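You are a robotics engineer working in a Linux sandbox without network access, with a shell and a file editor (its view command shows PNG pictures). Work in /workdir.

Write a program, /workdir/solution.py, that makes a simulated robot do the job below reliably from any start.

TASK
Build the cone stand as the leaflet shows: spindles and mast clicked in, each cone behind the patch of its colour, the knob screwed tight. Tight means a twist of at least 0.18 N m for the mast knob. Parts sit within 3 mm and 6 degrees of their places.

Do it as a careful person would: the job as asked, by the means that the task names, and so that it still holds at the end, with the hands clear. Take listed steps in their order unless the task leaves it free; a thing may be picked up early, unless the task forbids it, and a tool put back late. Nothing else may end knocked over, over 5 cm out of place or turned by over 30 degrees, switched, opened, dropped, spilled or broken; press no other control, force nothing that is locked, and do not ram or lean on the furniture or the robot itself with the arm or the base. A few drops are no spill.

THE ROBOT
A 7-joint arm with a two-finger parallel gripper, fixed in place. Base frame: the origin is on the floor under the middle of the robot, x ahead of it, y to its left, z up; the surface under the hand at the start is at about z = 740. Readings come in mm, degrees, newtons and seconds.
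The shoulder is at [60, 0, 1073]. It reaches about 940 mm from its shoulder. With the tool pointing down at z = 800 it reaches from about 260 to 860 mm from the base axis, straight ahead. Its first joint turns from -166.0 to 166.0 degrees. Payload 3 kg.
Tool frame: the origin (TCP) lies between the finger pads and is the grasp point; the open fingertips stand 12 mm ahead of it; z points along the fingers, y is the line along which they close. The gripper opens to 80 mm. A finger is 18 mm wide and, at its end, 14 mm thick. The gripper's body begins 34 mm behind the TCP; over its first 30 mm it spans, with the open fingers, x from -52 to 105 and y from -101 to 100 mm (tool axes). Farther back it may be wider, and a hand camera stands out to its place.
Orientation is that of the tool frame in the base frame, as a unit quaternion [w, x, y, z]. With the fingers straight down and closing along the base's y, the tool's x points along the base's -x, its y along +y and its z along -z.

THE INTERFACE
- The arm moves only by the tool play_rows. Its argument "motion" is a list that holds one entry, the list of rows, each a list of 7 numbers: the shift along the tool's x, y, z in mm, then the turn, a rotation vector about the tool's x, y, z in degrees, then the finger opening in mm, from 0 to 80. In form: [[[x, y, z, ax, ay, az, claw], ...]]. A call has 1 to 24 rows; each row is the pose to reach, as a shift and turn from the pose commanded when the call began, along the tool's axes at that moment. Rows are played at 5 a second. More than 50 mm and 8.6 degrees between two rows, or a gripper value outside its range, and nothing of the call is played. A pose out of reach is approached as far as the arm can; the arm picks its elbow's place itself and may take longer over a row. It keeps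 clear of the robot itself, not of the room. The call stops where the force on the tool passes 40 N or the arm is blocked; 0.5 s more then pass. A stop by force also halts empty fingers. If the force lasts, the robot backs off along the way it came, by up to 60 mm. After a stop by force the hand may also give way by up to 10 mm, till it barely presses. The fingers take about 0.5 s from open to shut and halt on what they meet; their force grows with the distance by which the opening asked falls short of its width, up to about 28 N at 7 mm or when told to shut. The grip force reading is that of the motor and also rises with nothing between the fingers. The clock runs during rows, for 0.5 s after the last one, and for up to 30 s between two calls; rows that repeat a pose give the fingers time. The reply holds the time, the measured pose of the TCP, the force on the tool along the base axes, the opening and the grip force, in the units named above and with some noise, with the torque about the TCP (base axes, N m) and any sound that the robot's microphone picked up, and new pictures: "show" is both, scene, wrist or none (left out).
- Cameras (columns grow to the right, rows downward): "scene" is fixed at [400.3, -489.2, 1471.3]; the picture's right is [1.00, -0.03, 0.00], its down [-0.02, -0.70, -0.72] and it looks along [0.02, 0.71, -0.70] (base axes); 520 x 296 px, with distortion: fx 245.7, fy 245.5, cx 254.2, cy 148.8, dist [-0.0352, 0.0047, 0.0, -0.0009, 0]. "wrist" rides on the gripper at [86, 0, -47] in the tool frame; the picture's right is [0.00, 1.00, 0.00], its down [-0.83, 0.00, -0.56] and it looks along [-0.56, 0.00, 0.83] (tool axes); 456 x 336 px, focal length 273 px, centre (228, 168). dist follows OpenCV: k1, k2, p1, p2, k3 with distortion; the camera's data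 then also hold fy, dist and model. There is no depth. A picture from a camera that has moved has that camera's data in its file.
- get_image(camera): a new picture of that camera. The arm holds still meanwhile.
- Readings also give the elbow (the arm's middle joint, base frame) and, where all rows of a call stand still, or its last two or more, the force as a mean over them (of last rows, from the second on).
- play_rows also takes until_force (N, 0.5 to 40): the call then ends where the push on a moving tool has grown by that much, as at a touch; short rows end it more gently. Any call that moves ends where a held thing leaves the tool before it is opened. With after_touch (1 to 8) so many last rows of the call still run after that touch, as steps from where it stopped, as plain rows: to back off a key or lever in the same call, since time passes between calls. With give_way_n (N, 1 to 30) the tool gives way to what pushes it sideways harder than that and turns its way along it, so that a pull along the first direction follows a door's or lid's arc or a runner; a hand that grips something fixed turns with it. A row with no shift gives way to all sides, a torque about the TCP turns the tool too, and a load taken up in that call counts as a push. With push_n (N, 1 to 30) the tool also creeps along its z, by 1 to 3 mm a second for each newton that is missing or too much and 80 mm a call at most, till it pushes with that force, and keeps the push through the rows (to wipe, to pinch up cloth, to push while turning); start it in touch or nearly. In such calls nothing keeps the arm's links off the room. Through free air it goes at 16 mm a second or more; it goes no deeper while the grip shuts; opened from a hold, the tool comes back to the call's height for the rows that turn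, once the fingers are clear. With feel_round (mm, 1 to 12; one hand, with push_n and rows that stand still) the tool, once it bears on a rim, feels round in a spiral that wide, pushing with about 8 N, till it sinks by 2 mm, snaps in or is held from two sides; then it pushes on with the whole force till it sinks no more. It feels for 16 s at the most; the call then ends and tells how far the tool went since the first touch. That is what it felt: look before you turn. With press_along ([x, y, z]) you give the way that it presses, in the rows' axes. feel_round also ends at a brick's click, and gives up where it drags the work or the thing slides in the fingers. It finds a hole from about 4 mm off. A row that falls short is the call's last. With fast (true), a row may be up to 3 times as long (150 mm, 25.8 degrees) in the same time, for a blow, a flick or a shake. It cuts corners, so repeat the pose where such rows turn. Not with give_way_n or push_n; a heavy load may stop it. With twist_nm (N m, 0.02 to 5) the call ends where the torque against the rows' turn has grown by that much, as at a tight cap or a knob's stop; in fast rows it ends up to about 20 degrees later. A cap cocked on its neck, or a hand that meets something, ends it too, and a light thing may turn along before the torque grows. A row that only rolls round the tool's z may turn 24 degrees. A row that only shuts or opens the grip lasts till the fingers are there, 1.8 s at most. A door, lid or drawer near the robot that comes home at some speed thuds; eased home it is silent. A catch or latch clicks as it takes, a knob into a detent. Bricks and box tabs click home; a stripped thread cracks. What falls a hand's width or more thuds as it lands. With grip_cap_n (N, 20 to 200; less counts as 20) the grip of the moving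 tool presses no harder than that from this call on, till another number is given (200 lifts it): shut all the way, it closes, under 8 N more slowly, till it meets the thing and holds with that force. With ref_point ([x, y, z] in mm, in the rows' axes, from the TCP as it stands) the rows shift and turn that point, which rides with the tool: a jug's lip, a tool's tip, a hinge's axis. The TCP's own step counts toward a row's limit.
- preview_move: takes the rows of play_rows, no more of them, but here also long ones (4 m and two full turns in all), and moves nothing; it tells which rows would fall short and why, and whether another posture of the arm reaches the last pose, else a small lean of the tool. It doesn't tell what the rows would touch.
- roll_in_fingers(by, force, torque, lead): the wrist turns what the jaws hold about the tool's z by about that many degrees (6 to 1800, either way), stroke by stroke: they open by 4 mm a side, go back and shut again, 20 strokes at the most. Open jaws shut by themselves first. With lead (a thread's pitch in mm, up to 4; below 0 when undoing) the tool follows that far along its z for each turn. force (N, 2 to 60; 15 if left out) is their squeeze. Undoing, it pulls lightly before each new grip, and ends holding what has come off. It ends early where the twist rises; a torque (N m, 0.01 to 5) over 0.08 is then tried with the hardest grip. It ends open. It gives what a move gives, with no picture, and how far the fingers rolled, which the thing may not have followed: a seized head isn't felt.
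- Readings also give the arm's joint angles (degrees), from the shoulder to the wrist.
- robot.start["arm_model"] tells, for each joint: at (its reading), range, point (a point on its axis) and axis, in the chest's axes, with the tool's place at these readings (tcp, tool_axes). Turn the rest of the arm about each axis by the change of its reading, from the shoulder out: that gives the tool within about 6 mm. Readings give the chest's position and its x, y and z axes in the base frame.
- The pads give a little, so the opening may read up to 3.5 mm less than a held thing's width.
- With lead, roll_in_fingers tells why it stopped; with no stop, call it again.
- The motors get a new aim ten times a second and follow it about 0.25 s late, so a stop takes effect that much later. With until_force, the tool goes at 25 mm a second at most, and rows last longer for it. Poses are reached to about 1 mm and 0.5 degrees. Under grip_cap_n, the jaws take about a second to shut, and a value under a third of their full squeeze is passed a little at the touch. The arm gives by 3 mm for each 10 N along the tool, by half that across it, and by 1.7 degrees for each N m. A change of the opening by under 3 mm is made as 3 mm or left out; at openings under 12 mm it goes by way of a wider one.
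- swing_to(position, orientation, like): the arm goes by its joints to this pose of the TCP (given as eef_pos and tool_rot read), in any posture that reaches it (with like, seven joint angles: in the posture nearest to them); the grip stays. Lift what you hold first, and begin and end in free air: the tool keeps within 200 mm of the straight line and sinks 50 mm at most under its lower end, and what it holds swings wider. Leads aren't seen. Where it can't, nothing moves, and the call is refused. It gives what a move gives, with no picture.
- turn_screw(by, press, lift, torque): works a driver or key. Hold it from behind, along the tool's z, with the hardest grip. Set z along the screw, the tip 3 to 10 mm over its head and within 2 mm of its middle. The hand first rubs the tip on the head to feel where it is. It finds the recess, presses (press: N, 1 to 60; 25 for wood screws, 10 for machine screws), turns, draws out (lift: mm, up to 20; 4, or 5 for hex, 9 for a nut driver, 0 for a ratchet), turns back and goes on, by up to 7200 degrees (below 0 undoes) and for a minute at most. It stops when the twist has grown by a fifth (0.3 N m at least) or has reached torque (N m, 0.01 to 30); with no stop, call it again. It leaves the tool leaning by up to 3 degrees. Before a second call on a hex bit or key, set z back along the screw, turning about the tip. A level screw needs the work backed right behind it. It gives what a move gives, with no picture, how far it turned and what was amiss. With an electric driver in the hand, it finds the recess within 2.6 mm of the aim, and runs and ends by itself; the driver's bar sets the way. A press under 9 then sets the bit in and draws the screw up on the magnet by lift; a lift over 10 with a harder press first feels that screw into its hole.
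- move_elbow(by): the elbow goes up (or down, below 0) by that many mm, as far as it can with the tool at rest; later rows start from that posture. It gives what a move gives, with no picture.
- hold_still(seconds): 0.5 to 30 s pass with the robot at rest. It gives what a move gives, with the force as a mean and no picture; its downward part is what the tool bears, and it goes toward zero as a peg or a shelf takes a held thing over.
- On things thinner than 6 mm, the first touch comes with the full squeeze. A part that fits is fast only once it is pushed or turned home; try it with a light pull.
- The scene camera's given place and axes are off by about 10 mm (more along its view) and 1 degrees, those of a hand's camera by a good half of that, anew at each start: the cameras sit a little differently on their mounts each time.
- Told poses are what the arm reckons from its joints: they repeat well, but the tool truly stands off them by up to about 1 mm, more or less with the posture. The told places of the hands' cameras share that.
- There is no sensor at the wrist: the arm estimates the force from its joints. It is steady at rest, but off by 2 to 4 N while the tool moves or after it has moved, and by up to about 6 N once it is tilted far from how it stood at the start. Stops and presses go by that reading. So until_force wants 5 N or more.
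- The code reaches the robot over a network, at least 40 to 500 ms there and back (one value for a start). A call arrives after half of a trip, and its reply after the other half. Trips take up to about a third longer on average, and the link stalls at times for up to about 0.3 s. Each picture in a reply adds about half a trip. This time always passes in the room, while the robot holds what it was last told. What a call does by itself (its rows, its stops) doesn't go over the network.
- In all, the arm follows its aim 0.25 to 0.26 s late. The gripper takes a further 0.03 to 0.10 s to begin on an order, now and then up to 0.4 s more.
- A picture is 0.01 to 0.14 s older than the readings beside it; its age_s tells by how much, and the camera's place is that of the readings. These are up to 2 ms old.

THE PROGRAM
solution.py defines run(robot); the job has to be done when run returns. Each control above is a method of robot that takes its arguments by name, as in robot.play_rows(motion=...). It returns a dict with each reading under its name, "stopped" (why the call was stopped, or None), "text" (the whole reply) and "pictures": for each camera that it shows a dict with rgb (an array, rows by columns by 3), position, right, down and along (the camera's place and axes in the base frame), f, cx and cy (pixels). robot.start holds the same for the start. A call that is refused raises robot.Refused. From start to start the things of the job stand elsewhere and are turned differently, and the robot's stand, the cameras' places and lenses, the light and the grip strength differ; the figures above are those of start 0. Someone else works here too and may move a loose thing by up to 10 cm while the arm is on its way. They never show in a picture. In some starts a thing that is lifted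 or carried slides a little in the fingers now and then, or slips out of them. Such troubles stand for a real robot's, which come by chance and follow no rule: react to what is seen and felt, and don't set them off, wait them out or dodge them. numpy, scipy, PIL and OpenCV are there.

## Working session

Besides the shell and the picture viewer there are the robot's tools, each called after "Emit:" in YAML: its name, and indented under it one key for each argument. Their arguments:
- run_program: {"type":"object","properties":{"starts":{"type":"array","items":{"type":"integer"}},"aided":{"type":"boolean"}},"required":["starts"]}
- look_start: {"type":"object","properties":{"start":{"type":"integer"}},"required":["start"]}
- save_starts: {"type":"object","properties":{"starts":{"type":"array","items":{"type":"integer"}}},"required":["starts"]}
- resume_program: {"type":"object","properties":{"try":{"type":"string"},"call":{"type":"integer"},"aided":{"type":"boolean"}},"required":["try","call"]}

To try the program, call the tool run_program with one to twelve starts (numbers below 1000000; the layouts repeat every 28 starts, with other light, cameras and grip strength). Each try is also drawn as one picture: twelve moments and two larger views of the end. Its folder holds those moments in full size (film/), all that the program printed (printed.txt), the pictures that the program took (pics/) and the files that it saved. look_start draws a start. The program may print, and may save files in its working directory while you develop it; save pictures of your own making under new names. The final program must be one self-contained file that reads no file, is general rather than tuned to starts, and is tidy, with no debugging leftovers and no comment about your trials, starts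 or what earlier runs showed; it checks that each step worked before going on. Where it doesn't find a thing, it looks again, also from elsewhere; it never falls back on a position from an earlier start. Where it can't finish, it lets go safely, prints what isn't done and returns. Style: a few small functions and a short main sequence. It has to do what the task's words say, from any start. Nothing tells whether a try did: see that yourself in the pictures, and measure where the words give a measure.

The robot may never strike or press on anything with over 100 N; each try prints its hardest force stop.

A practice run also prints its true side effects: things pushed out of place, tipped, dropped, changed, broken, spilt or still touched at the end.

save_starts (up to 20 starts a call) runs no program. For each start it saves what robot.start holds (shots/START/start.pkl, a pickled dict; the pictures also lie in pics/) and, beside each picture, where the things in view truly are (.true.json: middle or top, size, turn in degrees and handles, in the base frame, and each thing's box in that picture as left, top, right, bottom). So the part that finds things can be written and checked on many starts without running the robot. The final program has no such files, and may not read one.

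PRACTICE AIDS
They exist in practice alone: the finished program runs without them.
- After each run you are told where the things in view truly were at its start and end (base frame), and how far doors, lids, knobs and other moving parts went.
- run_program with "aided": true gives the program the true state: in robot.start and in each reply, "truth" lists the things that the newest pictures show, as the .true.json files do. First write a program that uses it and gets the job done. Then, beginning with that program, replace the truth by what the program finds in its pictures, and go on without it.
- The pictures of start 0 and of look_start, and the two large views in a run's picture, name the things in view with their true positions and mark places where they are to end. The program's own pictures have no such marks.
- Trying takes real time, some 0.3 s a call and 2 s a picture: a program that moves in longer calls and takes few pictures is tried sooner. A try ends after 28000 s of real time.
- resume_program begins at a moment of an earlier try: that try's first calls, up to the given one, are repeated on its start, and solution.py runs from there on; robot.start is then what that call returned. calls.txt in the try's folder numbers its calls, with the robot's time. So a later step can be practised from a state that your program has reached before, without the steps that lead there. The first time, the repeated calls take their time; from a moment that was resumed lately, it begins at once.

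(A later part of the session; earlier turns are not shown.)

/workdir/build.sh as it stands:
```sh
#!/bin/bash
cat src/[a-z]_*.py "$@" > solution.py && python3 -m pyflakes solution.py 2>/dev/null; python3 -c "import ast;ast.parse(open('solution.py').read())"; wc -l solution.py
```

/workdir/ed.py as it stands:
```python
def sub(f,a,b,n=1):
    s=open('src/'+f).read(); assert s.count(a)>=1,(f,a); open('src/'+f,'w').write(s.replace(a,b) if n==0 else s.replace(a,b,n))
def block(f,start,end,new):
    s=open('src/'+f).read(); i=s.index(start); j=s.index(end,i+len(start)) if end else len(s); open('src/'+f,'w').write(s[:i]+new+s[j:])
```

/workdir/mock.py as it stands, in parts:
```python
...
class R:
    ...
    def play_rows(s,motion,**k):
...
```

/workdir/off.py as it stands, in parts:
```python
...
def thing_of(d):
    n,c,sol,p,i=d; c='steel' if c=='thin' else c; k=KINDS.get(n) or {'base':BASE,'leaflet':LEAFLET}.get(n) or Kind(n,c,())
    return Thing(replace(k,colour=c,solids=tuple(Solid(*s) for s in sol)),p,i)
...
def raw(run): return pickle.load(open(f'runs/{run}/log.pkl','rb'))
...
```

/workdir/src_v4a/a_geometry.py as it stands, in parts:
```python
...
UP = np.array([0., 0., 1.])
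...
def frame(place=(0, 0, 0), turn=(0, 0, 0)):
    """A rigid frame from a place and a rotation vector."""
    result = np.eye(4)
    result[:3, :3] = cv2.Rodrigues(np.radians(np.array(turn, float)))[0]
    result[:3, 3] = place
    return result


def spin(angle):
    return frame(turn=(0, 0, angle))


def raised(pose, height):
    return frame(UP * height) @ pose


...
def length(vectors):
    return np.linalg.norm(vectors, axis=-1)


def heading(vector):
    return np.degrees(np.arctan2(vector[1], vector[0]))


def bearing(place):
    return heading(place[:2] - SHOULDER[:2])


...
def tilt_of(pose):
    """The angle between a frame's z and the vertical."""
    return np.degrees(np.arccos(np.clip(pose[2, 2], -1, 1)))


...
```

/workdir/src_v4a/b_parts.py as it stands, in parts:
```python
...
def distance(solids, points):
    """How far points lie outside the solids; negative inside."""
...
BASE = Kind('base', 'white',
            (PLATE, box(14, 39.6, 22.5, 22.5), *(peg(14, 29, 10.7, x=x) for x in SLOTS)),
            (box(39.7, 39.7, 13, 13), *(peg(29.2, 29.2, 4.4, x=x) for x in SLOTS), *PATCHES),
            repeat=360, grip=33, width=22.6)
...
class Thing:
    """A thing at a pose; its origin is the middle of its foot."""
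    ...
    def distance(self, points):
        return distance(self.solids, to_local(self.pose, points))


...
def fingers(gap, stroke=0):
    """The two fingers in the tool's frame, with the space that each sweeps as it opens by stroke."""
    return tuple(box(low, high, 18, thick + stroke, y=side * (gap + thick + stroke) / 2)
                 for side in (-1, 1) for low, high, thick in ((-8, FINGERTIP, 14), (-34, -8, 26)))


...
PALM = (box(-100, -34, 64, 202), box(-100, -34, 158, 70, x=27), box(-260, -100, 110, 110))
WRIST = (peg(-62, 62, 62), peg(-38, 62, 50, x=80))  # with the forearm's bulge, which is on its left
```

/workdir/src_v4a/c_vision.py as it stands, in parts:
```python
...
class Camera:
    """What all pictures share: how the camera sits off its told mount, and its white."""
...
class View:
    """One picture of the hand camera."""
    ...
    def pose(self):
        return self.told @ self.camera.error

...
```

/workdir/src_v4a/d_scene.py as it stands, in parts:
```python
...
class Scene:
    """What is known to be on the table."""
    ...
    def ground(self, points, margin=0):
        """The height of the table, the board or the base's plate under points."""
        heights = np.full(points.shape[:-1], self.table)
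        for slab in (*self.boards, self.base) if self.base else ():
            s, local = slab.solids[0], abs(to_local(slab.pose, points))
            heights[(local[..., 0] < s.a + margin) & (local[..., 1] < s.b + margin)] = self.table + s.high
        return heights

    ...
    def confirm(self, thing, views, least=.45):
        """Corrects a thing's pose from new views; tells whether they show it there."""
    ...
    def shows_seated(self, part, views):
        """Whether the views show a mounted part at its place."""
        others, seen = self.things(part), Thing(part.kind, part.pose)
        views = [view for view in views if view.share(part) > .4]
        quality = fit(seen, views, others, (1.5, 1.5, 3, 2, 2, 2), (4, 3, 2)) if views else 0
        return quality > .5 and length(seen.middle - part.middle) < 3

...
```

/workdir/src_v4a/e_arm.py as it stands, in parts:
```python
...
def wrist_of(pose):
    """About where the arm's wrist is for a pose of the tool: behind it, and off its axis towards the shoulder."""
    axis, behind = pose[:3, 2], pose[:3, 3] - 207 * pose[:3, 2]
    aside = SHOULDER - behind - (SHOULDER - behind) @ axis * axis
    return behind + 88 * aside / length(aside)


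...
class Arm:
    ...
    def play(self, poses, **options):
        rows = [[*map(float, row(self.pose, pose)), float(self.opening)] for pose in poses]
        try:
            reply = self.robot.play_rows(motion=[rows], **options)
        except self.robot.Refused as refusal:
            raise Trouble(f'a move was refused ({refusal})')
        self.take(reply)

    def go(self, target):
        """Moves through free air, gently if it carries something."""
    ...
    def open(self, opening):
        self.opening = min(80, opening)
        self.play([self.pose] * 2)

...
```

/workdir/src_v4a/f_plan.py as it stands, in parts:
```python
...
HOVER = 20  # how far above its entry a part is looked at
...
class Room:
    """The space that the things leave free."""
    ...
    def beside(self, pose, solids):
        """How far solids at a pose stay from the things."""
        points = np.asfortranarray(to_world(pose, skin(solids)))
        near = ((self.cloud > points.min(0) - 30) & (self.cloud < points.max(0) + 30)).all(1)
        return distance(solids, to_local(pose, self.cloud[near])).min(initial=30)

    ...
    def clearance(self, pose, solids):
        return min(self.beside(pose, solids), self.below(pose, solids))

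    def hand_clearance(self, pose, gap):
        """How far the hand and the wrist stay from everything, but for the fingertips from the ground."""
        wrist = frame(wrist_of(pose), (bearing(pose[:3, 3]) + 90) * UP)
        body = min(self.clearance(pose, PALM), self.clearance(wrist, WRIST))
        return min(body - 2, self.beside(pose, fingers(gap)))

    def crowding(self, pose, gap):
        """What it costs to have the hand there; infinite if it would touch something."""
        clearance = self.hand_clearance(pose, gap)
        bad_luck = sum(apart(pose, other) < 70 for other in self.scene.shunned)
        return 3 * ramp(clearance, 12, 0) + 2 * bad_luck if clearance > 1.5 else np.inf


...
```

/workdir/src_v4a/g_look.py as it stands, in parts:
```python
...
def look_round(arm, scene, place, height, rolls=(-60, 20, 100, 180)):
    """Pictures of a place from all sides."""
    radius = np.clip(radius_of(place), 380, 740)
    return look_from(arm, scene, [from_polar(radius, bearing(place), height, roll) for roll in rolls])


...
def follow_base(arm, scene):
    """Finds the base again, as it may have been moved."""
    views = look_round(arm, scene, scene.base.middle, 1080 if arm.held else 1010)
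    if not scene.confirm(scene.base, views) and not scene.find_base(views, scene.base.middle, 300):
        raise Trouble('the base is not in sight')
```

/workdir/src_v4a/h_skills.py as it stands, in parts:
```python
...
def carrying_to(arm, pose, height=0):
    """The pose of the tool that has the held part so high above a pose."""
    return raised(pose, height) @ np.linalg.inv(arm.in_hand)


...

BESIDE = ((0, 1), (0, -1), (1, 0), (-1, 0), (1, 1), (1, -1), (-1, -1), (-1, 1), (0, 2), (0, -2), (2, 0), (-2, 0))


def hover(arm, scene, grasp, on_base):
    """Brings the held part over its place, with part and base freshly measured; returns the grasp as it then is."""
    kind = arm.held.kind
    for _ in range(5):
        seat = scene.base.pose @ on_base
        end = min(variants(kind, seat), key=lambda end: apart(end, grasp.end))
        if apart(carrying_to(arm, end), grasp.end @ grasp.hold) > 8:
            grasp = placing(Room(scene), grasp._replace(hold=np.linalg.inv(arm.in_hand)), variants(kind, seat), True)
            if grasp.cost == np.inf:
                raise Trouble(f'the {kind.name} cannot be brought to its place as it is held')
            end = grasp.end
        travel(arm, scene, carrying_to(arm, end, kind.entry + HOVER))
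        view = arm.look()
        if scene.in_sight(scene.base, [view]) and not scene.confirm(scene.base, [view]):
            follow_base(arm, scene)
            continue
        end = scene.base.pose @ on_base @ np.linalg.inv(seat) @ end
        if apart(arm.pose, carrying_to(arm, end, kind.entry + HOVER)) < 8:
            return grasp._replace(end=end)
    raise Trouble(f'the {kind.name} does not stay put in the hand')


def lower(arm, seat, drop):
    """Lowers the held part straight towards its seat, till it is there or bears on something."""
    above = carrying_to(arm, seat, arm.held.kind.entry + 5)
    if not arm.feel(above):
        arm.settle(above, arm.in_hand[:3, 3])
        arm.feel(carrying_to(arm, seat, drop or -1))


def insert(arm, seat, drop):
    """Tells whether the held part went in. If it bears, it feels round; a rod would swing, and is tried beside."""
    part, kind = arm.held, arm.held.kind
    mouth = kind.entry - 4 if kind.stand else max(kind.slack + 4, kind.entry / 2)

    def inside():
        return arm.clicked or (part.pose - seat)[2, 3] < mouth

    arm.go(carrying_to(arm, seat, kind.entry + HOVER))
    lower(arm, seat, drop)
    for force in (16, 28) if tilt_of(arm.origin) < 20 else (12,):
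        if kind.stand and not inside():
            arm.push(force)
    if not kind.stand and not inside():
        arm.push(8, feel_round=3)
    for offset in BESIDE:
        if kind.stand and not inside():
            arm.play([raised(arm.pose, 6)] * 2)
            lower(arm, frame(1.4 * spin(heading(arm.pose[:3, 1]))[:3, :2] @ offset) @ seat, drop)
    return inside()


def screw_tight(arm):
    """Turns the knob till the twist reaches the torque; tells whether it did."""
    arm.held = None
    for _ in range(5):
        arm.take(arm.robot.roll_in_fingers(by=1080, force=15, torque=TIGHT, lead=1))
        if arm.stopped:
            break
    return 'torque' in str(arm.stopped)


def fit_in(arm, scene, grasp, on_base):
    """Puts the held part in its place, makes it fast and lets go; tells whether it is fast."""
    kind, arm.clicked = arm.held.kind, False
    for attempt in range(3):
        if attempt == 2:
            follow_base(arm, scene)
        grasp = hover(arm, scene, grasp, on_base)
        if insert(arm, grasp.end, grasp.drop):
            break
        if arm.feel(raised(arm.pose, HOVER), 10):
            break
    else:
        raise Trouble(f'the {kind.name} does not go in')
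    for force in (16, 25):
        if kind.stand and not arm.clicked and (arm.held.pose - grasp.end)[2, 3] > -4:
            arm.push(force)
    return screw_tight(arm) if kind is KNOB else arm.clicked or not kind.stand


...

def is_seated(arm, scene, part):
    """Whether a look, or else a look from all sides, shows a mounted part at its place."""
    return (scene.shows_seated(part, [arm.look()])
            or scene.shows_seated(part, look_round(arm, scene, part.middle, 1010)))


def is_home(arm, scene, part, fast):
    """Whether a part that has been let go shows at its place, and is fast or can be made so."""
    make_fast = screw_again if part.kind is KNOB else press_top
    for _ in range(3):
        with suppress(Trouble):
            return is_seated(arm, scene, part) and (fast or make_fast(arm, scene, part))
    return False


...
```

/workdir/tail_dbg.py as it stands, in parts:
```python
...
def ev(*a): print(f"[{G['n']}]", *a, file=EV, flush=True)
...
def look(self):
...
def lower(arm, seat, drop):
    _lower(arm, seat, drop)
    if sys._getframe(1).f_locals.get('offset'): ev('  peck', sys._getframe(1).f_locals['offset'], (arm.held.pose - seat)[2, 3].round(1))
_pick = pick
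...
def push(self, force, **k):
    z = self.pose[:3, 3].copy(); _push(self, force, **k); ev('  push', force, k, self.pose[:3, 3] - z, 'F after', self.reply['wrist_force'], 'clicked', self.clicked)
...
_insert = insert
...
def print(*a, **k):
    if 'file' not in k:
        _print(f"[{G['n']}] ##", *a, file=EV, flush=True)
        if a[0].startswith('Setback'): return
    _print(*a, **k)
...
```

```bash
cd /workdir && for f in runs/0{17,18,19,20,22,25,28,29}_*/ev.txt; do awk -v f=$f '/^\[[0-9]+\] [A-Z]+ ?[A-Z]* t=/{k=$0} /feel_round/{match(k,/\] [A-Z]+/); a=substr(k,RSTART+2,RLENGTH-2); match(k,/lean[0-9\/]+/); b=substr(k,RSTART,RLENGTH); match(k,/ d[0-9]+/); c=substr(k,RSTART,RLENGTH); s=$0; getline; print substr(f,6,12),a,b,c,substr(s,index(s,"}")+1,24),substr($0,8,40)}' $f; done | cut -c1-130 | tail -50; grep -h "passed its limit" runs/0{19,22,25,28,29}_*/ev.txt | wc -l
```

```text
017_start1/e MAST lean5/5  d0  [-2.  -0.4 -0.1] F afte  in False [-0.2  1.3 25.6] [1.4, 3.9, 5.
017_start1/e MAST lean5/5  d0  [  0.4   2.  -24.4] F a  in True [1.9 1.4 1.7] [0.6, 1.8, -2.2]
017_start14/ DISH lean15/15  d48  [  0.5   0.3 -49.1] F a  in True [ 1.1  0.9 13.7] [1.6, -0.1, -0
017_start2/e DISH lean0/0  d30  [ -0.5   2.3 -48.7] F a  in True [ 0.1  1.6 14.8] [0.8, 0.3, 0.5
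017_start2/e MAST lean25/25  d0  [ 1.6  2.2 -0.9] F afte  in False [ 2.3  1.5 25.4] [-0.6, 1.1, 4
017_start2/e MAST lean25/25  d0  [-2.2  1.4 -0.6] F afte  in False [-1.2 -0.4 25.3] [0.1, -1.8, 5
017_start2/e MAST lean25/25  d0  [-2.1 -1.8 -0.3] F afte  in False [-1.2 -0.7 25.6] [-0.8, 1.8, 3
017_start20/ DISH lean0/0  d30  [  0.2   2.3 -47.3] F a  in True [ 0.8  1.8 16.1] [1.5, 0.1, 0.1
017_start20/ DISH lean2/15  d30  [  1.2   1.8 -47.8] F a  in True [ 1.1  1.3 15.7] [-0.7, 0.4, 0.
017_start20/ HOLDER lean16/80  d15  [  1.   -2.2 -61.4] F a  in True [ 1.3 -2.8 -2.4] [1.6, 8.4, 3.9
017_start20/ MAST lean0/0  d0  [ 1.4  1.7 -0.2] F afte  in False [-0.4  1.7 25.7] [-0.7, 1.9, 4
017_start20/ MAST lean0/0  d0  [ 1.3  2.2 -0.7] F afte  in False [ 0.8  2.5 25.8] [-0.6, -0.5, 
017_start20/ MAST lean0/0  d0  [-2.5  2.3 -0.4] F afte  in False [-1.1  1.4 25.3] [1.5, -0.5, 5
017_start7/e SPINDLE lean30/30  d0  [  1.3  -0.1 -16.1] F a  in True [ 1.5  1.  -0.6] [-0.6, 2.0, 0.
017_start7/e SPINDLE lean10/10  d0  [  0.3  -0.1 -14.9] F a  in True [-0.  -0.2  0.9] [0.0, 0.6, 1.9
017_start8/e SPINDLE lean0/0  d0  [  0.   -0.1 -15.8] F a in True [-0.1  0.6 -0.3] [0.5, -0.3, 1.1
018_start10/ DISH lean0/0  d30  [  1.1   1.3 -49.2] F a  in True [ 0.6  1.4 15.1] [-0.7, 0.0, 0.
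018_start5/e DISH lean5/5  d30  [ -1.8  -0.2 -40.1] F a  in True [-1.3 -0.2 16.4] [-2.0, 1.5, 2.
019_start14/ HOLDER lean20/20  d42  [ -1.7  -0.4 -59.3] F a  in True [-1.4  0.2 -0.2] [-1.6, -1.4, 1
019_start14/ HOLDER lean16/80  d15  [ -0.6   1.9 -61.1] F a  in True [ 0.2  1.3 -0.1] [-3.9, -2.6, 1
019_start14/ GUIDE lean0/0  d0  [ -0.9   1.1 -11.5] F a  in True [-0.4  0.8  0.2] [0.1, 0.0, -0.
019_start7/e DISH lean0/0  d30  [  1.5   2.  -49. ] F a  in True [ 1.2  2.  15.1] [-1.9, -0.5, 0
020_start0/e HOLDER lean10/10  d27  [ -1.2  -0.9 -58.5] F a  in True [-0.7 -0.4  0.7] [1.1, 0.5, 0.9
020_start2/e HOLDER lean0/0  d18  [ -1.8  -1.  -58.4] F a  in True [-1.4 -0.2  0.9] [-0.5, 0.5, 0.
020_start27/ CONE lean5/90  d0  [ -3.4   0.4 -35.8] F a   in True [-1.8  0.   0.9] [-5.8, -2.4, 
020_start6/e DISH lean0/0  d30  [ -0.1   2.2 -48.3] F a  in True [ 0.5  1.7 15.7] [1.4, -1.2, 3.
022_start32/ HOLDER lean21/75  d45  [  0.6   0.7 -41.6] F a  in True [-2.5  3.1 19.7] [-0.1, 2.4, 1.
022_start51/ HOLDER lean0/0  d15  [ -1.6  -0.7 -57.4] F a  in True [-1.1 -0.8  2. ] [0.0, 1.1, -3.
022_start51/ GUIDE lean5/5  d0  [ -1.    0.4 -11.7] F a   in True [-0.7  0.8  0.4] [-1.7, -1.0, 
022_start54/ DISH lean0/0  d30  [  0.4   0.8 -47. ] F a  in True [ 1.   0.7 15.7] [-2.3, -1.4, 3
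025_start56/ GUIDE lean0/0  d0  [  1.3  -0.4 -11.6] F a  in True [ 1.3 -0.6  0.3] [-0.6, -0.6, 1
025_start58/ DISH lean0/0  d30  [  0.1   1.7 -49.7] F a  in True [ 0.3  1.1 14. ] [-1.8, -1.5, 0
025_start64/ HOLDER lean0/0  d18  [ -0.8  -1.5 -58.4] F a  in True [-0.1 -1.6  1.2] [-0.5, 1.3, 0.
025_start65/ HOLDER lean41/55  d24  [ -1.   1. -61.] F afte  in True [-0.5  0.5 -0.3] [-0.9, 0.0, 1.
025_start65/ GUIDE lean0/0  d0  [-0.1 -0.2 -9.7] F afte  in True [-0.1 -0.3  0.4] [0.8, 0.4, -0.
028_start84/ GUIDE lean0/0  d0  [ -1.1   2.  -11.4] F a  in True [-1.1  2.3  0.5] [0.8, -0.4, -0
028_start90/ DISH lean0/0  d30  [ -1.4  -2.  -48.1] F a  in True [-1.3 -1.1 15.4] [0.5, 0.5, -0.
029_start119 DISH lean20/20  d30  [ -1.4  -1.  -50. ] F a  in True [-1.  -0.5 13.8] [1.8, 0.8, -0.
029_start128 HOLDER lean26/70  d45  [ -5.4  -3.2 -56.2] F a  in True [-4.7 -7.9  3.1] [2.8, 1.8, 0.8
029_start129 DISH lean15/15  d45  [  2.6   0.2 -48.5] F a  in True [ 2.2  0.2 15.5] [0.1, -2.1, 0.
029_start131 GUIDE lean0/0  d0  [ -0.9   2.6 -11.4] F a  in True [-1.   2.1  0.5] [1.4, -0.2, -1
4
```

```bash
cd /workdir && export OMP_NUM_THREADS=1 && python3 - <<'E'
from ed import *
block('f_plan.py',"    def hand_clearance(self, pose, gap):","    def crowding(",'''    def body_clearance(self, pose):
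        """How far the gripper's body and the wrist stay from everything."""
        wrist = frame(wrist_of(pose), (bearing(pose[:3, 3]) + 90) * UP)
        return min(self.clearance(pose, PALM), self.clearance(wrist, WRIST)) - 2

    def hand_clearance(self, pose, gap):
        """How far the hand and the wrist stay from everything, but for the fingertips from the ground."""
        return min(self.body_clearance(pose), self.beside(pose, fingers(gap)))

''')
block('h_skills.py',"BESIDE = ","def hover(",'''PECK = 1.4  # the step between the places at which a part is tried, round where its hole was seen
PECKS = sorted(((x, y) for x in range(-2, 3) for y in range(-2, 3) if x * x + y * y <= 4),
               key=lambda step: (length(step), abs(step[0])))


''')
block('h_skills.py',"def insert(arm, seat, drop):","def screw_tight(",'''def insert(arm, scene, seat, drop):
    """Tells whether the held part went in. If it bears, a rod is pushed and another part feels round for its pin."""
    part, kind = arm.held, arm.held.kind
    mouth = kind.entry - 4 if kind.stand else max(kind.slack + 4, kind.entry / 2)

    def inside():
        return arm.clicked or (part.pose - seat)[2, 3] < mouth

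    arm.go(carrying_to(arm, seat, kind.entry + HOVER))
    lower(arm, seat, drop)
    for force in (16, 28) if tilt_of(arm.origin) < 20 else (12,):
        if kind.stand and not inside():
            arm.push(force)
    if not kind.stand and not inside() and Room(scene).body_clearance(carrying_to(arm, seat)) > 0:
        arm.push(8, feel_round=3)  # this goes right down to the seat, so the hand needs room there
    for step in PECKS:
        if not inside():
            arm.play([raised(arm.pose, 6)] * 2)
            lower(arm, frame(PECK * spin(heading(arm.pose[:3, 1]))[:3, :2] @ step) @ seat, drop)
    return inside()


''')
sub('h_skills.py',"if insert(arm, grasp.end, grasp.drop):","if insert(arm, scene, grasp.end, grasp.drop):")
block('h_skills.py',"def is_seated(arm, scene, part):","def is_home(",'''def is_seated(arm, scene, part):
    """Whether a look, or else a look from all sides, shows a mounted part at its place on the base."""
    if scene.shows_seated(part, [arm.look()]):
        return True
    views = look_round(arm, scene, part.middle, 1010)
    if not scene.confirm(scene.base, views):
        follow_base(arm, scene)
        views = look_round(arm, scene, part.middle, 1010)
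    return scene.shows_seated(part, views)


''')
s=open('tail_dbg.py').read()
s=s.replace("def insert(arm, seat, drop):\n    ok = _insert(arm, seat, drop)","def insert(arm, scene, seat, drop):\n    ok = _insert(arm, scene, seat, drop)").replace("f_locals.get('offset'): ev('  peck', sys._getframe(1).f_locals['offset']","f_locals.get('step'): ev('  peck', sys._getframe(1).f_locals['step']")
open('tail_dbg.py','w').write(s)
E
cat > t85.py <<'E'
from off import *
print(PECKS)
L=raw('029_start128')
cam=Camera(); cam.error,cam.white=L[88]['error'],L[88]['white']
def sc_at(k):
    sc=Scene(); sc.camera=cam; T=[thing_of(t) for t in L[k]['things']]; sc.base=Thing(BASE,T[0].pose); sc.table=sc.base.pose[2,3]; sc.boards=[thing_of(t) for t in L[k]['boards']]; sc.fixed=T[1:]; return sc
sc=sc_at(88); tool=L[88]['tool']; r=Room(sc)
for h in (81,45,30,15,3): print(h, round(r.body_clearance(raised(tool,h-81)),1), round(r.clearance(raised(tool,h-81),PALM),1))
sc=sc_at(93); V=[View(L[k]['pic'],cam,L[k]['tool'],L[k]['gap']) for k in range(90,94)]
B=sc.base.pose.copy(); on=[t for t in sc.fixed if sc.base.distance(t.middle)<45 and t.kind.name in('holder','dish','spindle')]
sc.fixed=[t for t in sc.fixed if t not in on]; sc.mounted=[(t,np.linalg.inv(B)@t.pose) for t in on]
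print(sc.confirm(sc.base,V), sc.base.pose[:3,3], (sc.base.pose-B)[:3,3], [sc.shows_seated(t,V) for t in on if t.kind.name=='holder'])
E
python3 t85.py
```

```text
[(0, 0), (0, -1), (0, 1), (-1, 0), (1, 0), (-1, -1), (-1, 1), (1, -1), (1, 1), (0, -2), (0, 2), (-2, 0), (2, 0)]
81 28.0 30.0
45 12.2 14.2
30 -2.8 -0.8
15 -17.8 -15.8
3 -29.8 -27.8
True [514.69 272.34 740.72] [-1.41  5.16  0.04] [np.True_, np.True_, np.True_, np.True_]
```

```bash
cd /workdir && grep -n "roll_in" runs/028_start96/calls.txt; cat > tail_x.py <<'E'

def run(robot):
    print(robot.start['text'][:300])
    def knob(r): return [(x['centre'], x.get('turn', x.get('yaw'))) for x in r.get('truth', []) if x['name'] == 'mast knob']
    def yaw(r):
        return round(heading(Rotation.from_quat(np.roll(r['tool_rot'], -1)).as_matrix()[:, 0]), 1)
    r = robot.play_rows(motion=[[[0, 0, 0, 0, 0, 0, 0]] * 3], show='wrist')
    print([x for x in r.get('truth', []) if x['name'] == 'mast knob'])
    print('shut', r['finger_gap'], r['ft_torque'], yaw(r))
    for k in range(14):
        r = robot.play_rows(motion=[[[0, 0, 0, 0, 0, .6, 0]] * 3], show='wrist' if k % 2 else 'none')
        print('tighten', yaw(r), r['ft_torque'][2], knob(r) if k % 2 else '', r.get('heard') or '')
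        if abs(r['ft_torque'][2]) > .36: break
    for k in range(24):
        r = robot.play_rows(motion=[[[0, 0, 0, 0, 0, -.6, 0]] * 3], show='wrist' if k % 3 == 2 else 'none')
        print('loosen', yaw(r), r['ft_torque'][2], knob(r) if k % 3 == 2 else '')
E
./build.sh tail_x.py
```

```text
533:533 1135.0 s roll_in_fingers
534:534 1195.3 s roll_in_fingers
535:535 1228.9 s roll_in_fingers
1826 solution.py
```

Emit:
resume_program:
  try: "028_start96"
  call: 535
  aided: true

```text
start 96: the program ran to its end; ended at 1265 s after 26 calls; force stops 0; side effects: creel knob is still touched; picture: runs/030_start96/film.png
truly, at the start (base frame, mm): cone stand base middle [573.0, 140.0, 760.0], turned 91.0 degrees; cone dish middle [255.0, 329.0, 752.0], turned -53.0 degrees; cone holder middle [403.0, 260.0, 765.0], turned 22.0 degrees; overlock cone middle [775.0, 42.0, 798.0], turned -47.0 degrees; cone dish middle [324.0, 276.0, 752.0], turned -51.0 degrees; cone holder middle [398.0, 425.0, 765.0], turned 51.0 degrees; overlock cone middle [701.0, -26.0, 798.0], turned -47.0 degrees; cone dish middle [317.0, 424.0, 752.0], turned -155.0 degrees; cone holder middle [442.0, 378.0, 765.0], turned 122.0 degrees; overlock cone middle [836.0, -24.0, 798.0], turned -47.0 degrees; cone dish middle [393.0, 331.0, 752.0], turned -51.0 degrees; cone holder middle [481.0, 353.0, 765.0], turned -51.0 degrees; overlock cone middle [762.0, -92.0, 798.0], turned -47.0 degrees; thread guide bar middle [846.0, -116.0, 754.0], turned 43.0 degrees; spindle middle [425.0, 524.0, 788.0], turned -51.0 degrees; spindle middle [460.0, 481.0, 788.0], turned -51.0 degrees
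truly, at the end (base frame, mm): cone stand base middle [573.0, 140.0, 760.0], turned 91.0 degrees; cone dish middle [574.0, 92.0, 774.0], turned -89.0 degrees; overlock cone middle [576.0, 22.0, 823.0], turned -43.0 degrees; cone dish middle [573.0, 187.0, 774.0], turned -107.0 degrees; overlock cone middle [574.0, 90.0, 823.0], turned -36.0 degrees; cone dish middle [574.0, 21.0, 774.0], turned 142.0 degrees; overlock cone middle [574.0, 187.0, 823.0], turned -50.0 degrees; cone dish middle [572.0, 257.0, 774.0], turned -68.0 degrees; overlock cone middle [573.0, 257.0, 823.0], turned -8.0 degrees; thread guide bar middle [573.0, 140.0, 925.0], turned 91.0 degrees; square mast middle [573.0, 140.0, 846.0], turned -90.0 degrees; mast knob middle [573.0, 140.0, 942.0], turned 1.0 degrees; cone board middle [785.0, -50.0, 758.0], turned -47.0 degrees; spindle board middle [381.0, 380.0, 755.0], turned -51.0 degrees
t: 1228.9
eef_pos: [572.9, 139.1, 951.5]
tool_rot: [0.004, 0.878, -0.48, 0.003]
wrist_force: [1.1, 0.5, 1.4]
mean force: [1.17, 0.66, 1.38]
ft_torque: [0.01, 0.19, 0.18]
finger_gap: 45.7
grip_force: 0.0
joint angles: [1.7, 6.7, 13.7, 129.5, -3.1, 44.1, -105.2]
elbow: [175.9, 22.9, 1378.0]
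chest posi
[{'name': 'mast knob', 'centre': [573.0, 140.0, 942.0], 'size': [30.0, 30.0, 21.0], 'yaw': -12.0, 'tilt': 0, 'foot_top_z': [931.0, 952.0]}]
shut 28.6 [0.0, 0.18, 0.16] -57.3
tighten -57.5 0.37  
loosen -57.5 0.2 
loosen -57.2 -0.05 
loosen -56.6 -0.02 [([573.0, 140.0, 942.0], -12.0)]
loosen -55.9 -0.03 
loosen -55.2 -0.01 
loosen -54.5 -0.11 [([573.0, 140.0, 942.0], -10.0)]
loosen -54.3 -0.11 
loosen -53.6 -0.06 
loosen -53.0 -0.12 [([573.0, 140.0, 942.0], -8.0)]
loosen -52.1 -0.04 
loosen -51.8 -0.09 
loosen -51.1 -0.08 [([573.0, 140.0, 942.0], -6.0)]
loosen -50.3 0.0 
loosen -50.1 -0.06 
loosen -49.2 -0.03 [([573.0, 140.0, 942.0], -4.0)]
loosen -48.4 0.05 
loosen -48.1 0.01 
loosen -47.3 0.08 [([573.0, 140.0, 942.0], -2.0)]
loosen -46.8 0.07 
loosen -46.2 0.12 
loosen -45.6 0.1 [([573.0, 140.0, 942.0], -1.0)]
loosen -44.9 0.1 
loosen -44.6 0.1 
loosen -43.7 0.17 [([573.0, 140.0, 942.0], 1.0)]
```

```bash
cd /workdir && cat > tail_x.py <<'E'

def run(robot):
    def knob(r): return [x['yaw'] for x in r.get('truth', []) if x['name'] == 'mast knob'] + [x['yaw'] for x in r.get('truth', []) if x['name'] == 'cone stand base']
    def yaw(r):
        return round(heading(Rotation.from_quat(np.roll(r['tool_rot'], -1)).as_matrix()[:, 0]), 1)
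    r = robot.play_rows(motion=[[[0, 0, 0, 0, 0, 0, 0]] * 3], show='wrist')
    print('shut', r['finger_gap'], r['ft_torque'], yaw(r), knob(r))
    for k in range(22):
        r = robot.play_rows(motion=[[[0, 0, 0, 0, 0, .8 if k < 6 else 2.5, 0]] * 3], show='wrist')
        print(yaw(r), r['ft_torque'][2], knob(r), r.get('heard') or '')
E
./build.sh tail_x.py
```

```text
1820 solution.py
```

Emit:
resume_program:
  try: "028_start96"
  call: 535
  aided: true

```text
start 96: the program ran to its end; ended at 1263 s after 23 calls; force stops 0; side effects: creel knob is still touched; picture: runs/031_start96/film.png
truly, at the start (base frame, mm): cone stand base middle [573.0, 140.0, 760.0], turned 91.0 degrees; cone dish middle [255.0, 329.0, 752.0], turned -53.0 degrees; cone holder middle [403.0, 260.0, 765.0], turned 22.0 degrees; overlock cone middle [775.0, 42.0, 798.0], turned -47.0 degrees; cone dish middle [324.0, 276.0, 752.0], turned -51.0 degrees; cone holder middle [398.0, 425.0, 765.0], turned 51.0 degrees; overlock cone middle [701.0, -26.0, 798.0], turned -47.0 degrees; cone dish middle [317.0, 424.0, 752.0], turned -155.0 degrees; cone holder middle [442.0, 378.0, 765.0], turned 122.0 degrees; overlock cone middle [836.0, -24.0, 798.0], turned -47.0 degrees; cone dish middle [393.0, 331.0, 752.0], turned -51.0 degrees; cone holder middle [481.0, 353.0, 765.0], turned -51.0 degrees; overlock cone middle [762.0, -92.0, 798.0], turned -47.0 degrees; thread guide bar middle [846.0, -116.0, 754.0], turned 43.0 degrees; spindle middle [425.0, 524.0, 788.0], turned -51.0 degrees; spindle middle [460.0, 481.0, 788.0], turned -51.0 degrees
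truly, at the end (base frame, mm): cone stand base middle [573.0, 140.0, 760.0], turned 91.0 degrees; cone dish middle [574.0, 92.0, 774.0], turned -89.0 degrees; overlock cone middle [576.0, 22.0, 823.0], turned -43.0 degrees; cone dish middle [573.0, 187.0, 774.0], turned -107.0 degrees; overlock cone middle [574.0, 90.0, 823.0], turned -36.0 degrees; cone dish middle [574.0, 21.0, 774.0], turned 142.0 degrees; overlock cone middle [574.0, 187.0, 823.0], turned -50.0 degrees; cone dish middle [572.0, 257.0, 774.0], turned -68.0 degrees; overlock cone middle [573.0, 257.0, 823.0], turned -8.0 degrees; thread guide bar middle [573.0, 140.0, 925.0], turned 90.0 degrees; square mast middle [573.0, 140.0, 846.0], turned -90.0 degrees; mast knob middle [573.0, 140.0, 942.0], turned -33.0 degrees; cone board middle [785.0, -50.0, 758.0], turned -47.0 degrees; spindle board middle [381.0, 380.0, 755.0], turned -51.0 degrees
shut 28.6 [0.0, 0.18, 0.16] -57.3 [-12.0, 91.0]
-57.5 0.46 [-13.0, 91.0] 
-58.3 0.47 [-13.0, 91.0] 
-59.1 0.48 [-14.0, 91.0] 
-59.8 0.48 [-15.0, 91.0] 
-60.7 0.5 [-16.0, 91.0] 
-61.3 0.47 [-16.0, 91.0] 
-63.9 0.47 [-19.0, 91.0] 
-66.5 0.38 [-21.0, 91.0] 
-68.9 0.54 [-23.0, 91.0] 
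-71.4 0.43 [-25.0, 91.0] 
-73.9 0.4 [-27.0, 91.0] 
-76.1 0.39 [-29.0, 91.0] 
-78.8 0.54 [-31.0, 91.0] 
-81.4 0.4 [-31.0, 91.0] 
-84.2 0.36 [-32.0, 91.0] 
-86.5 0.53 [-32.0, 91.0] 
-89.4 0.43 [-32.0, 91.0] 
-91.5 0.46 [-32.0, 91.0] 
-93.9 0.27 [-32.0, 91.0] 
-96.9 0.24 [-32.0, 91.0] 
-99.1 0.33 [-32.0, 91.0] 
-101.8 0.14 [-33.0, 91.0]
```

```bash
cd /workdir; cp -r src src_v4b; for d in runs/028_* runs/029_*; do [ $d = runs/029_start128 ] && continue; grep -B4 -A3 "Setback" $d/ev.txt | grep -E "t=|left the|Setback|find |close" | sed -E 's/ s[0-9]+\/[0-9]+.*//; s/ t=[0-9.]+//; s/ +/ /g; s/true\[[^]]*\]//' | grep -v "Setback" | cut -c1-120 | sed "s/^/${d#runs/0??_start}: /"; done | head -60
```

```text
84: [143] DISH at[468.6 335.4 753.6] T0>0 c7.9 lean5/5 r529/92>798/10
84: [158] find dish #37 ['[482.7 362.4 753.6] T0  T0'] 
84: [158] DISH at[482.7 362.4 753.6] T0>0 c8.2 lean0/0 r557/-8>798/40
84: [172] stopped in row 3: the held thing left the tool; the commande thud [698.0, 380.3, 868.0] F [1.6, -1.6, -1.9] gap 0.
84: [184] find dish #42 ['[682. 395.9 745.6] T0  T0'] 
84: [184] DISH at[682. 395.9 745.6] T0>0 c8.0 lean5/5 r737/-86>798/10
84: [316] HOLDER at[426.8 384.4 766.6] T0>0 c1.5 lean0/0 r531/38>735/42
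84: [327] stopped in row 8: the held thing left the tool; the commande [589.0, 368.2, 818.5] F [0.6, -1.0, -1.4] gap 0.0
84: [339] find holder #62 ['[584.9 325.3 753.8] T96  T95'] 
84: [349] close holder #66 q0.83 [585.1 325.5 753.8] T96
84: [555] CONE at[805.1 -61.2 799.4] T0>0 c0.0 lean0/0 r748/39>593/50
84: [567] stopped in row 7: the held thing left the tool; the commande [722.0, 83.6, 874.7] F [1.4, -0.6, -1.1] gap 0.0
84: [578] find cone #101 ['[755.6 37.2 799.5] T0  T0'] 
84: [578] CONE at[755.6 37.2 799.5] T0>0 c0.0 lean0/0 r697/50>593/50
85: [280] HOLDER at[410.6 547.8 765.6] T0>0 c1.6 lean0/0 r650/-5>642/49
85: [291] stopped in row 3: the held thing left the tool; the commande [460.4, 511.4, 818.1] F [1.5, 0.2, 1.6] gap 0.0
85: [302] find holder #52 ['[424.7 539.5 765.6] T0  T0'] 
85: [302] HOLDER at[424.7 539.5 765.6] T0>0 c1.7 lean0/0 r651/-11>641/50
93: [106] SPINDLE at[450.1 560.5 788.1] T0>0 c0.0 lean0/0 r683/49>652/50
93: [117] stopped in row 9: the held thing left the tool; the commande [586.6, 407.3, 861.4] F [-0.1, 0.6, -1.0] gap 0.0
93: [129] find spindle #31 ['[596.4 410.3 743.4] T90  T90'] 
93: [141] close spindle #35 q0.92 [596. 410.5 743.4] T90
93: [509] MAST at[847.3 143. 840.1] T0>0 c2.3 lean10/10 r800/34>684/47
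93: [534] find mast #87 ['[847.6 142.9 840.1] T0 '] 
95: [104] SPINDLE at[497.2 583. 788.5] T0>0 c0.0 lean0/0 r729/49>680/51
95: [113] stopped in row 14: the held thing left the tool; the command [668.1, 320.0, 860.4] F [1.7, 1.3, 1.5] gap 0.0
95: [124] find spindle #31 ['[655. 288.5 757.8] T90  T90'] 
95: [134] close spindle #35 q1.02 [655.1 288.3 758.3] T90
95: [201] DISH at[471.2 365.6 751.4] T13>0 c8.9 lean2/15 r550/89>818/164
95: [217] find dish #51 ['[488. 293.4 744.7] T0  T0'] 
95: [217] DISH at[488. 293.4 744.7] T0>0 c8.6 lean15/15 r519/9>820/-1
95: [348] HOLDER at[482.9 498.7 766. ] T0>0 c1.5 lean0/0 r654/42>760/47
95: [359] stopped in row 9: the held thing left the tool; the commande [661.8, 412.0, 817.7] F [2.5, 1.1, 1.7] gap 0.0
95: [371] find holder #71 ['[628.1 433.6 758. ] T0  T0'] 
95: [371] HOLDER at[628.1 433.6 758. ] T0>0 c1.5 lean0/0 r715/40>760/46
116: [314] HOLDER at[546.6 534.7 766.8] T0>0 c1.5 lean0/0 r723/28>723/43
116: [329] find holder #61 ['[492.9 488. 766.8] T0  T0'] 
116: [329] HOLDER at[492.9 488. 766.8] T0>0 c1.5 lean0/0 r652/44>723/42
116: [354] HOLDER at[378.5 533. 766.8] T0>0 c1.5 lean0/0 r621/47>581/50
116: [364] stopped in row 4: the held thing left the tool; the commande [439.5, 482.1, 819.7] F [-3.7, -0.3, -1.2] gap 0.0
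116: [377] find holder #69 ['[410.3 510.7 766.7] T0  T0'] 
116: [377] HOLDER at[410.3 510.7 766.7] T0>0 c1.5 lean0/0 r619/50>580/50
130: [422] CONE at[855. 40.9 798.7] T0>0 c2.7 lean0/0 r796/44>656/46
130: [438] stopped in row 7: the held thing left the tool; the commande [731.5, 186.0, 915.1] F [-0.4, -0.7, -0.4] gap 0.0
130: [449] find cone #69 ['[710.8 169.3 772.1] T80  T80'] 
134: [199] DISH at[451.7 491.3 753. ] T1>0 c7.4 lean15/15 r628/30>805/-24
134: [211] stopped in row 7: the held thing left the tool; the commande [577.1, 460.0, 807.1] F [1.0, 0.6, -0.1] gap 0.0
134: [224] find dish #45 ['[540.8 469.4 751.4] T12  T16'] 
134: [234] close dish #49 q0.88 [541.1 469.1 751.7] T16
134: [353] HOLDER at[428.7 610.5 765.1] T0>0 c1.9 lean0/0 r713/0>716/9
134: [363] stopped in row 5: the held thing left the tool; the commande [522.6, 543.0, 817.0] F [0.1, -1.4, -0.9] gap 0.0
134: [375] find holder #69 ['[484.4 572.5 765.1] T0  T0'] 
134: [375] HOLDER at[484.4 572.5 765.1] T0>0 c1.7 lean0/0 r713/41>715/9
137: [90] SPINDLE at[527. 486.3 789.4] T0>0 c0.8 lean5/5 r674/25>780/27
137: [100] stopped in row 17: the held thing left the tool; the command [526.4, 487.1, 853.0] F [0.5, -1.4, -0.4] gap 0.0
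137: [112] find spindle #28 ['[526.6 486.5 789.4] T0  T0'] 
```

```bash
cd /workdir && cat > cfg.py <<'E'
DROPS = {'spindle': .6}
MOST = {'spindle': 2}
RETRIES = 9
_steps = leaflet_steps
def leaflet_steps(scene, cones): return _steps(scene, cones)[:1]
def inspect(arm, scene): pass
E
./build.sh tail_dbg.py tail_drop.py cfg.py
```

```text
1943 solution.py
```

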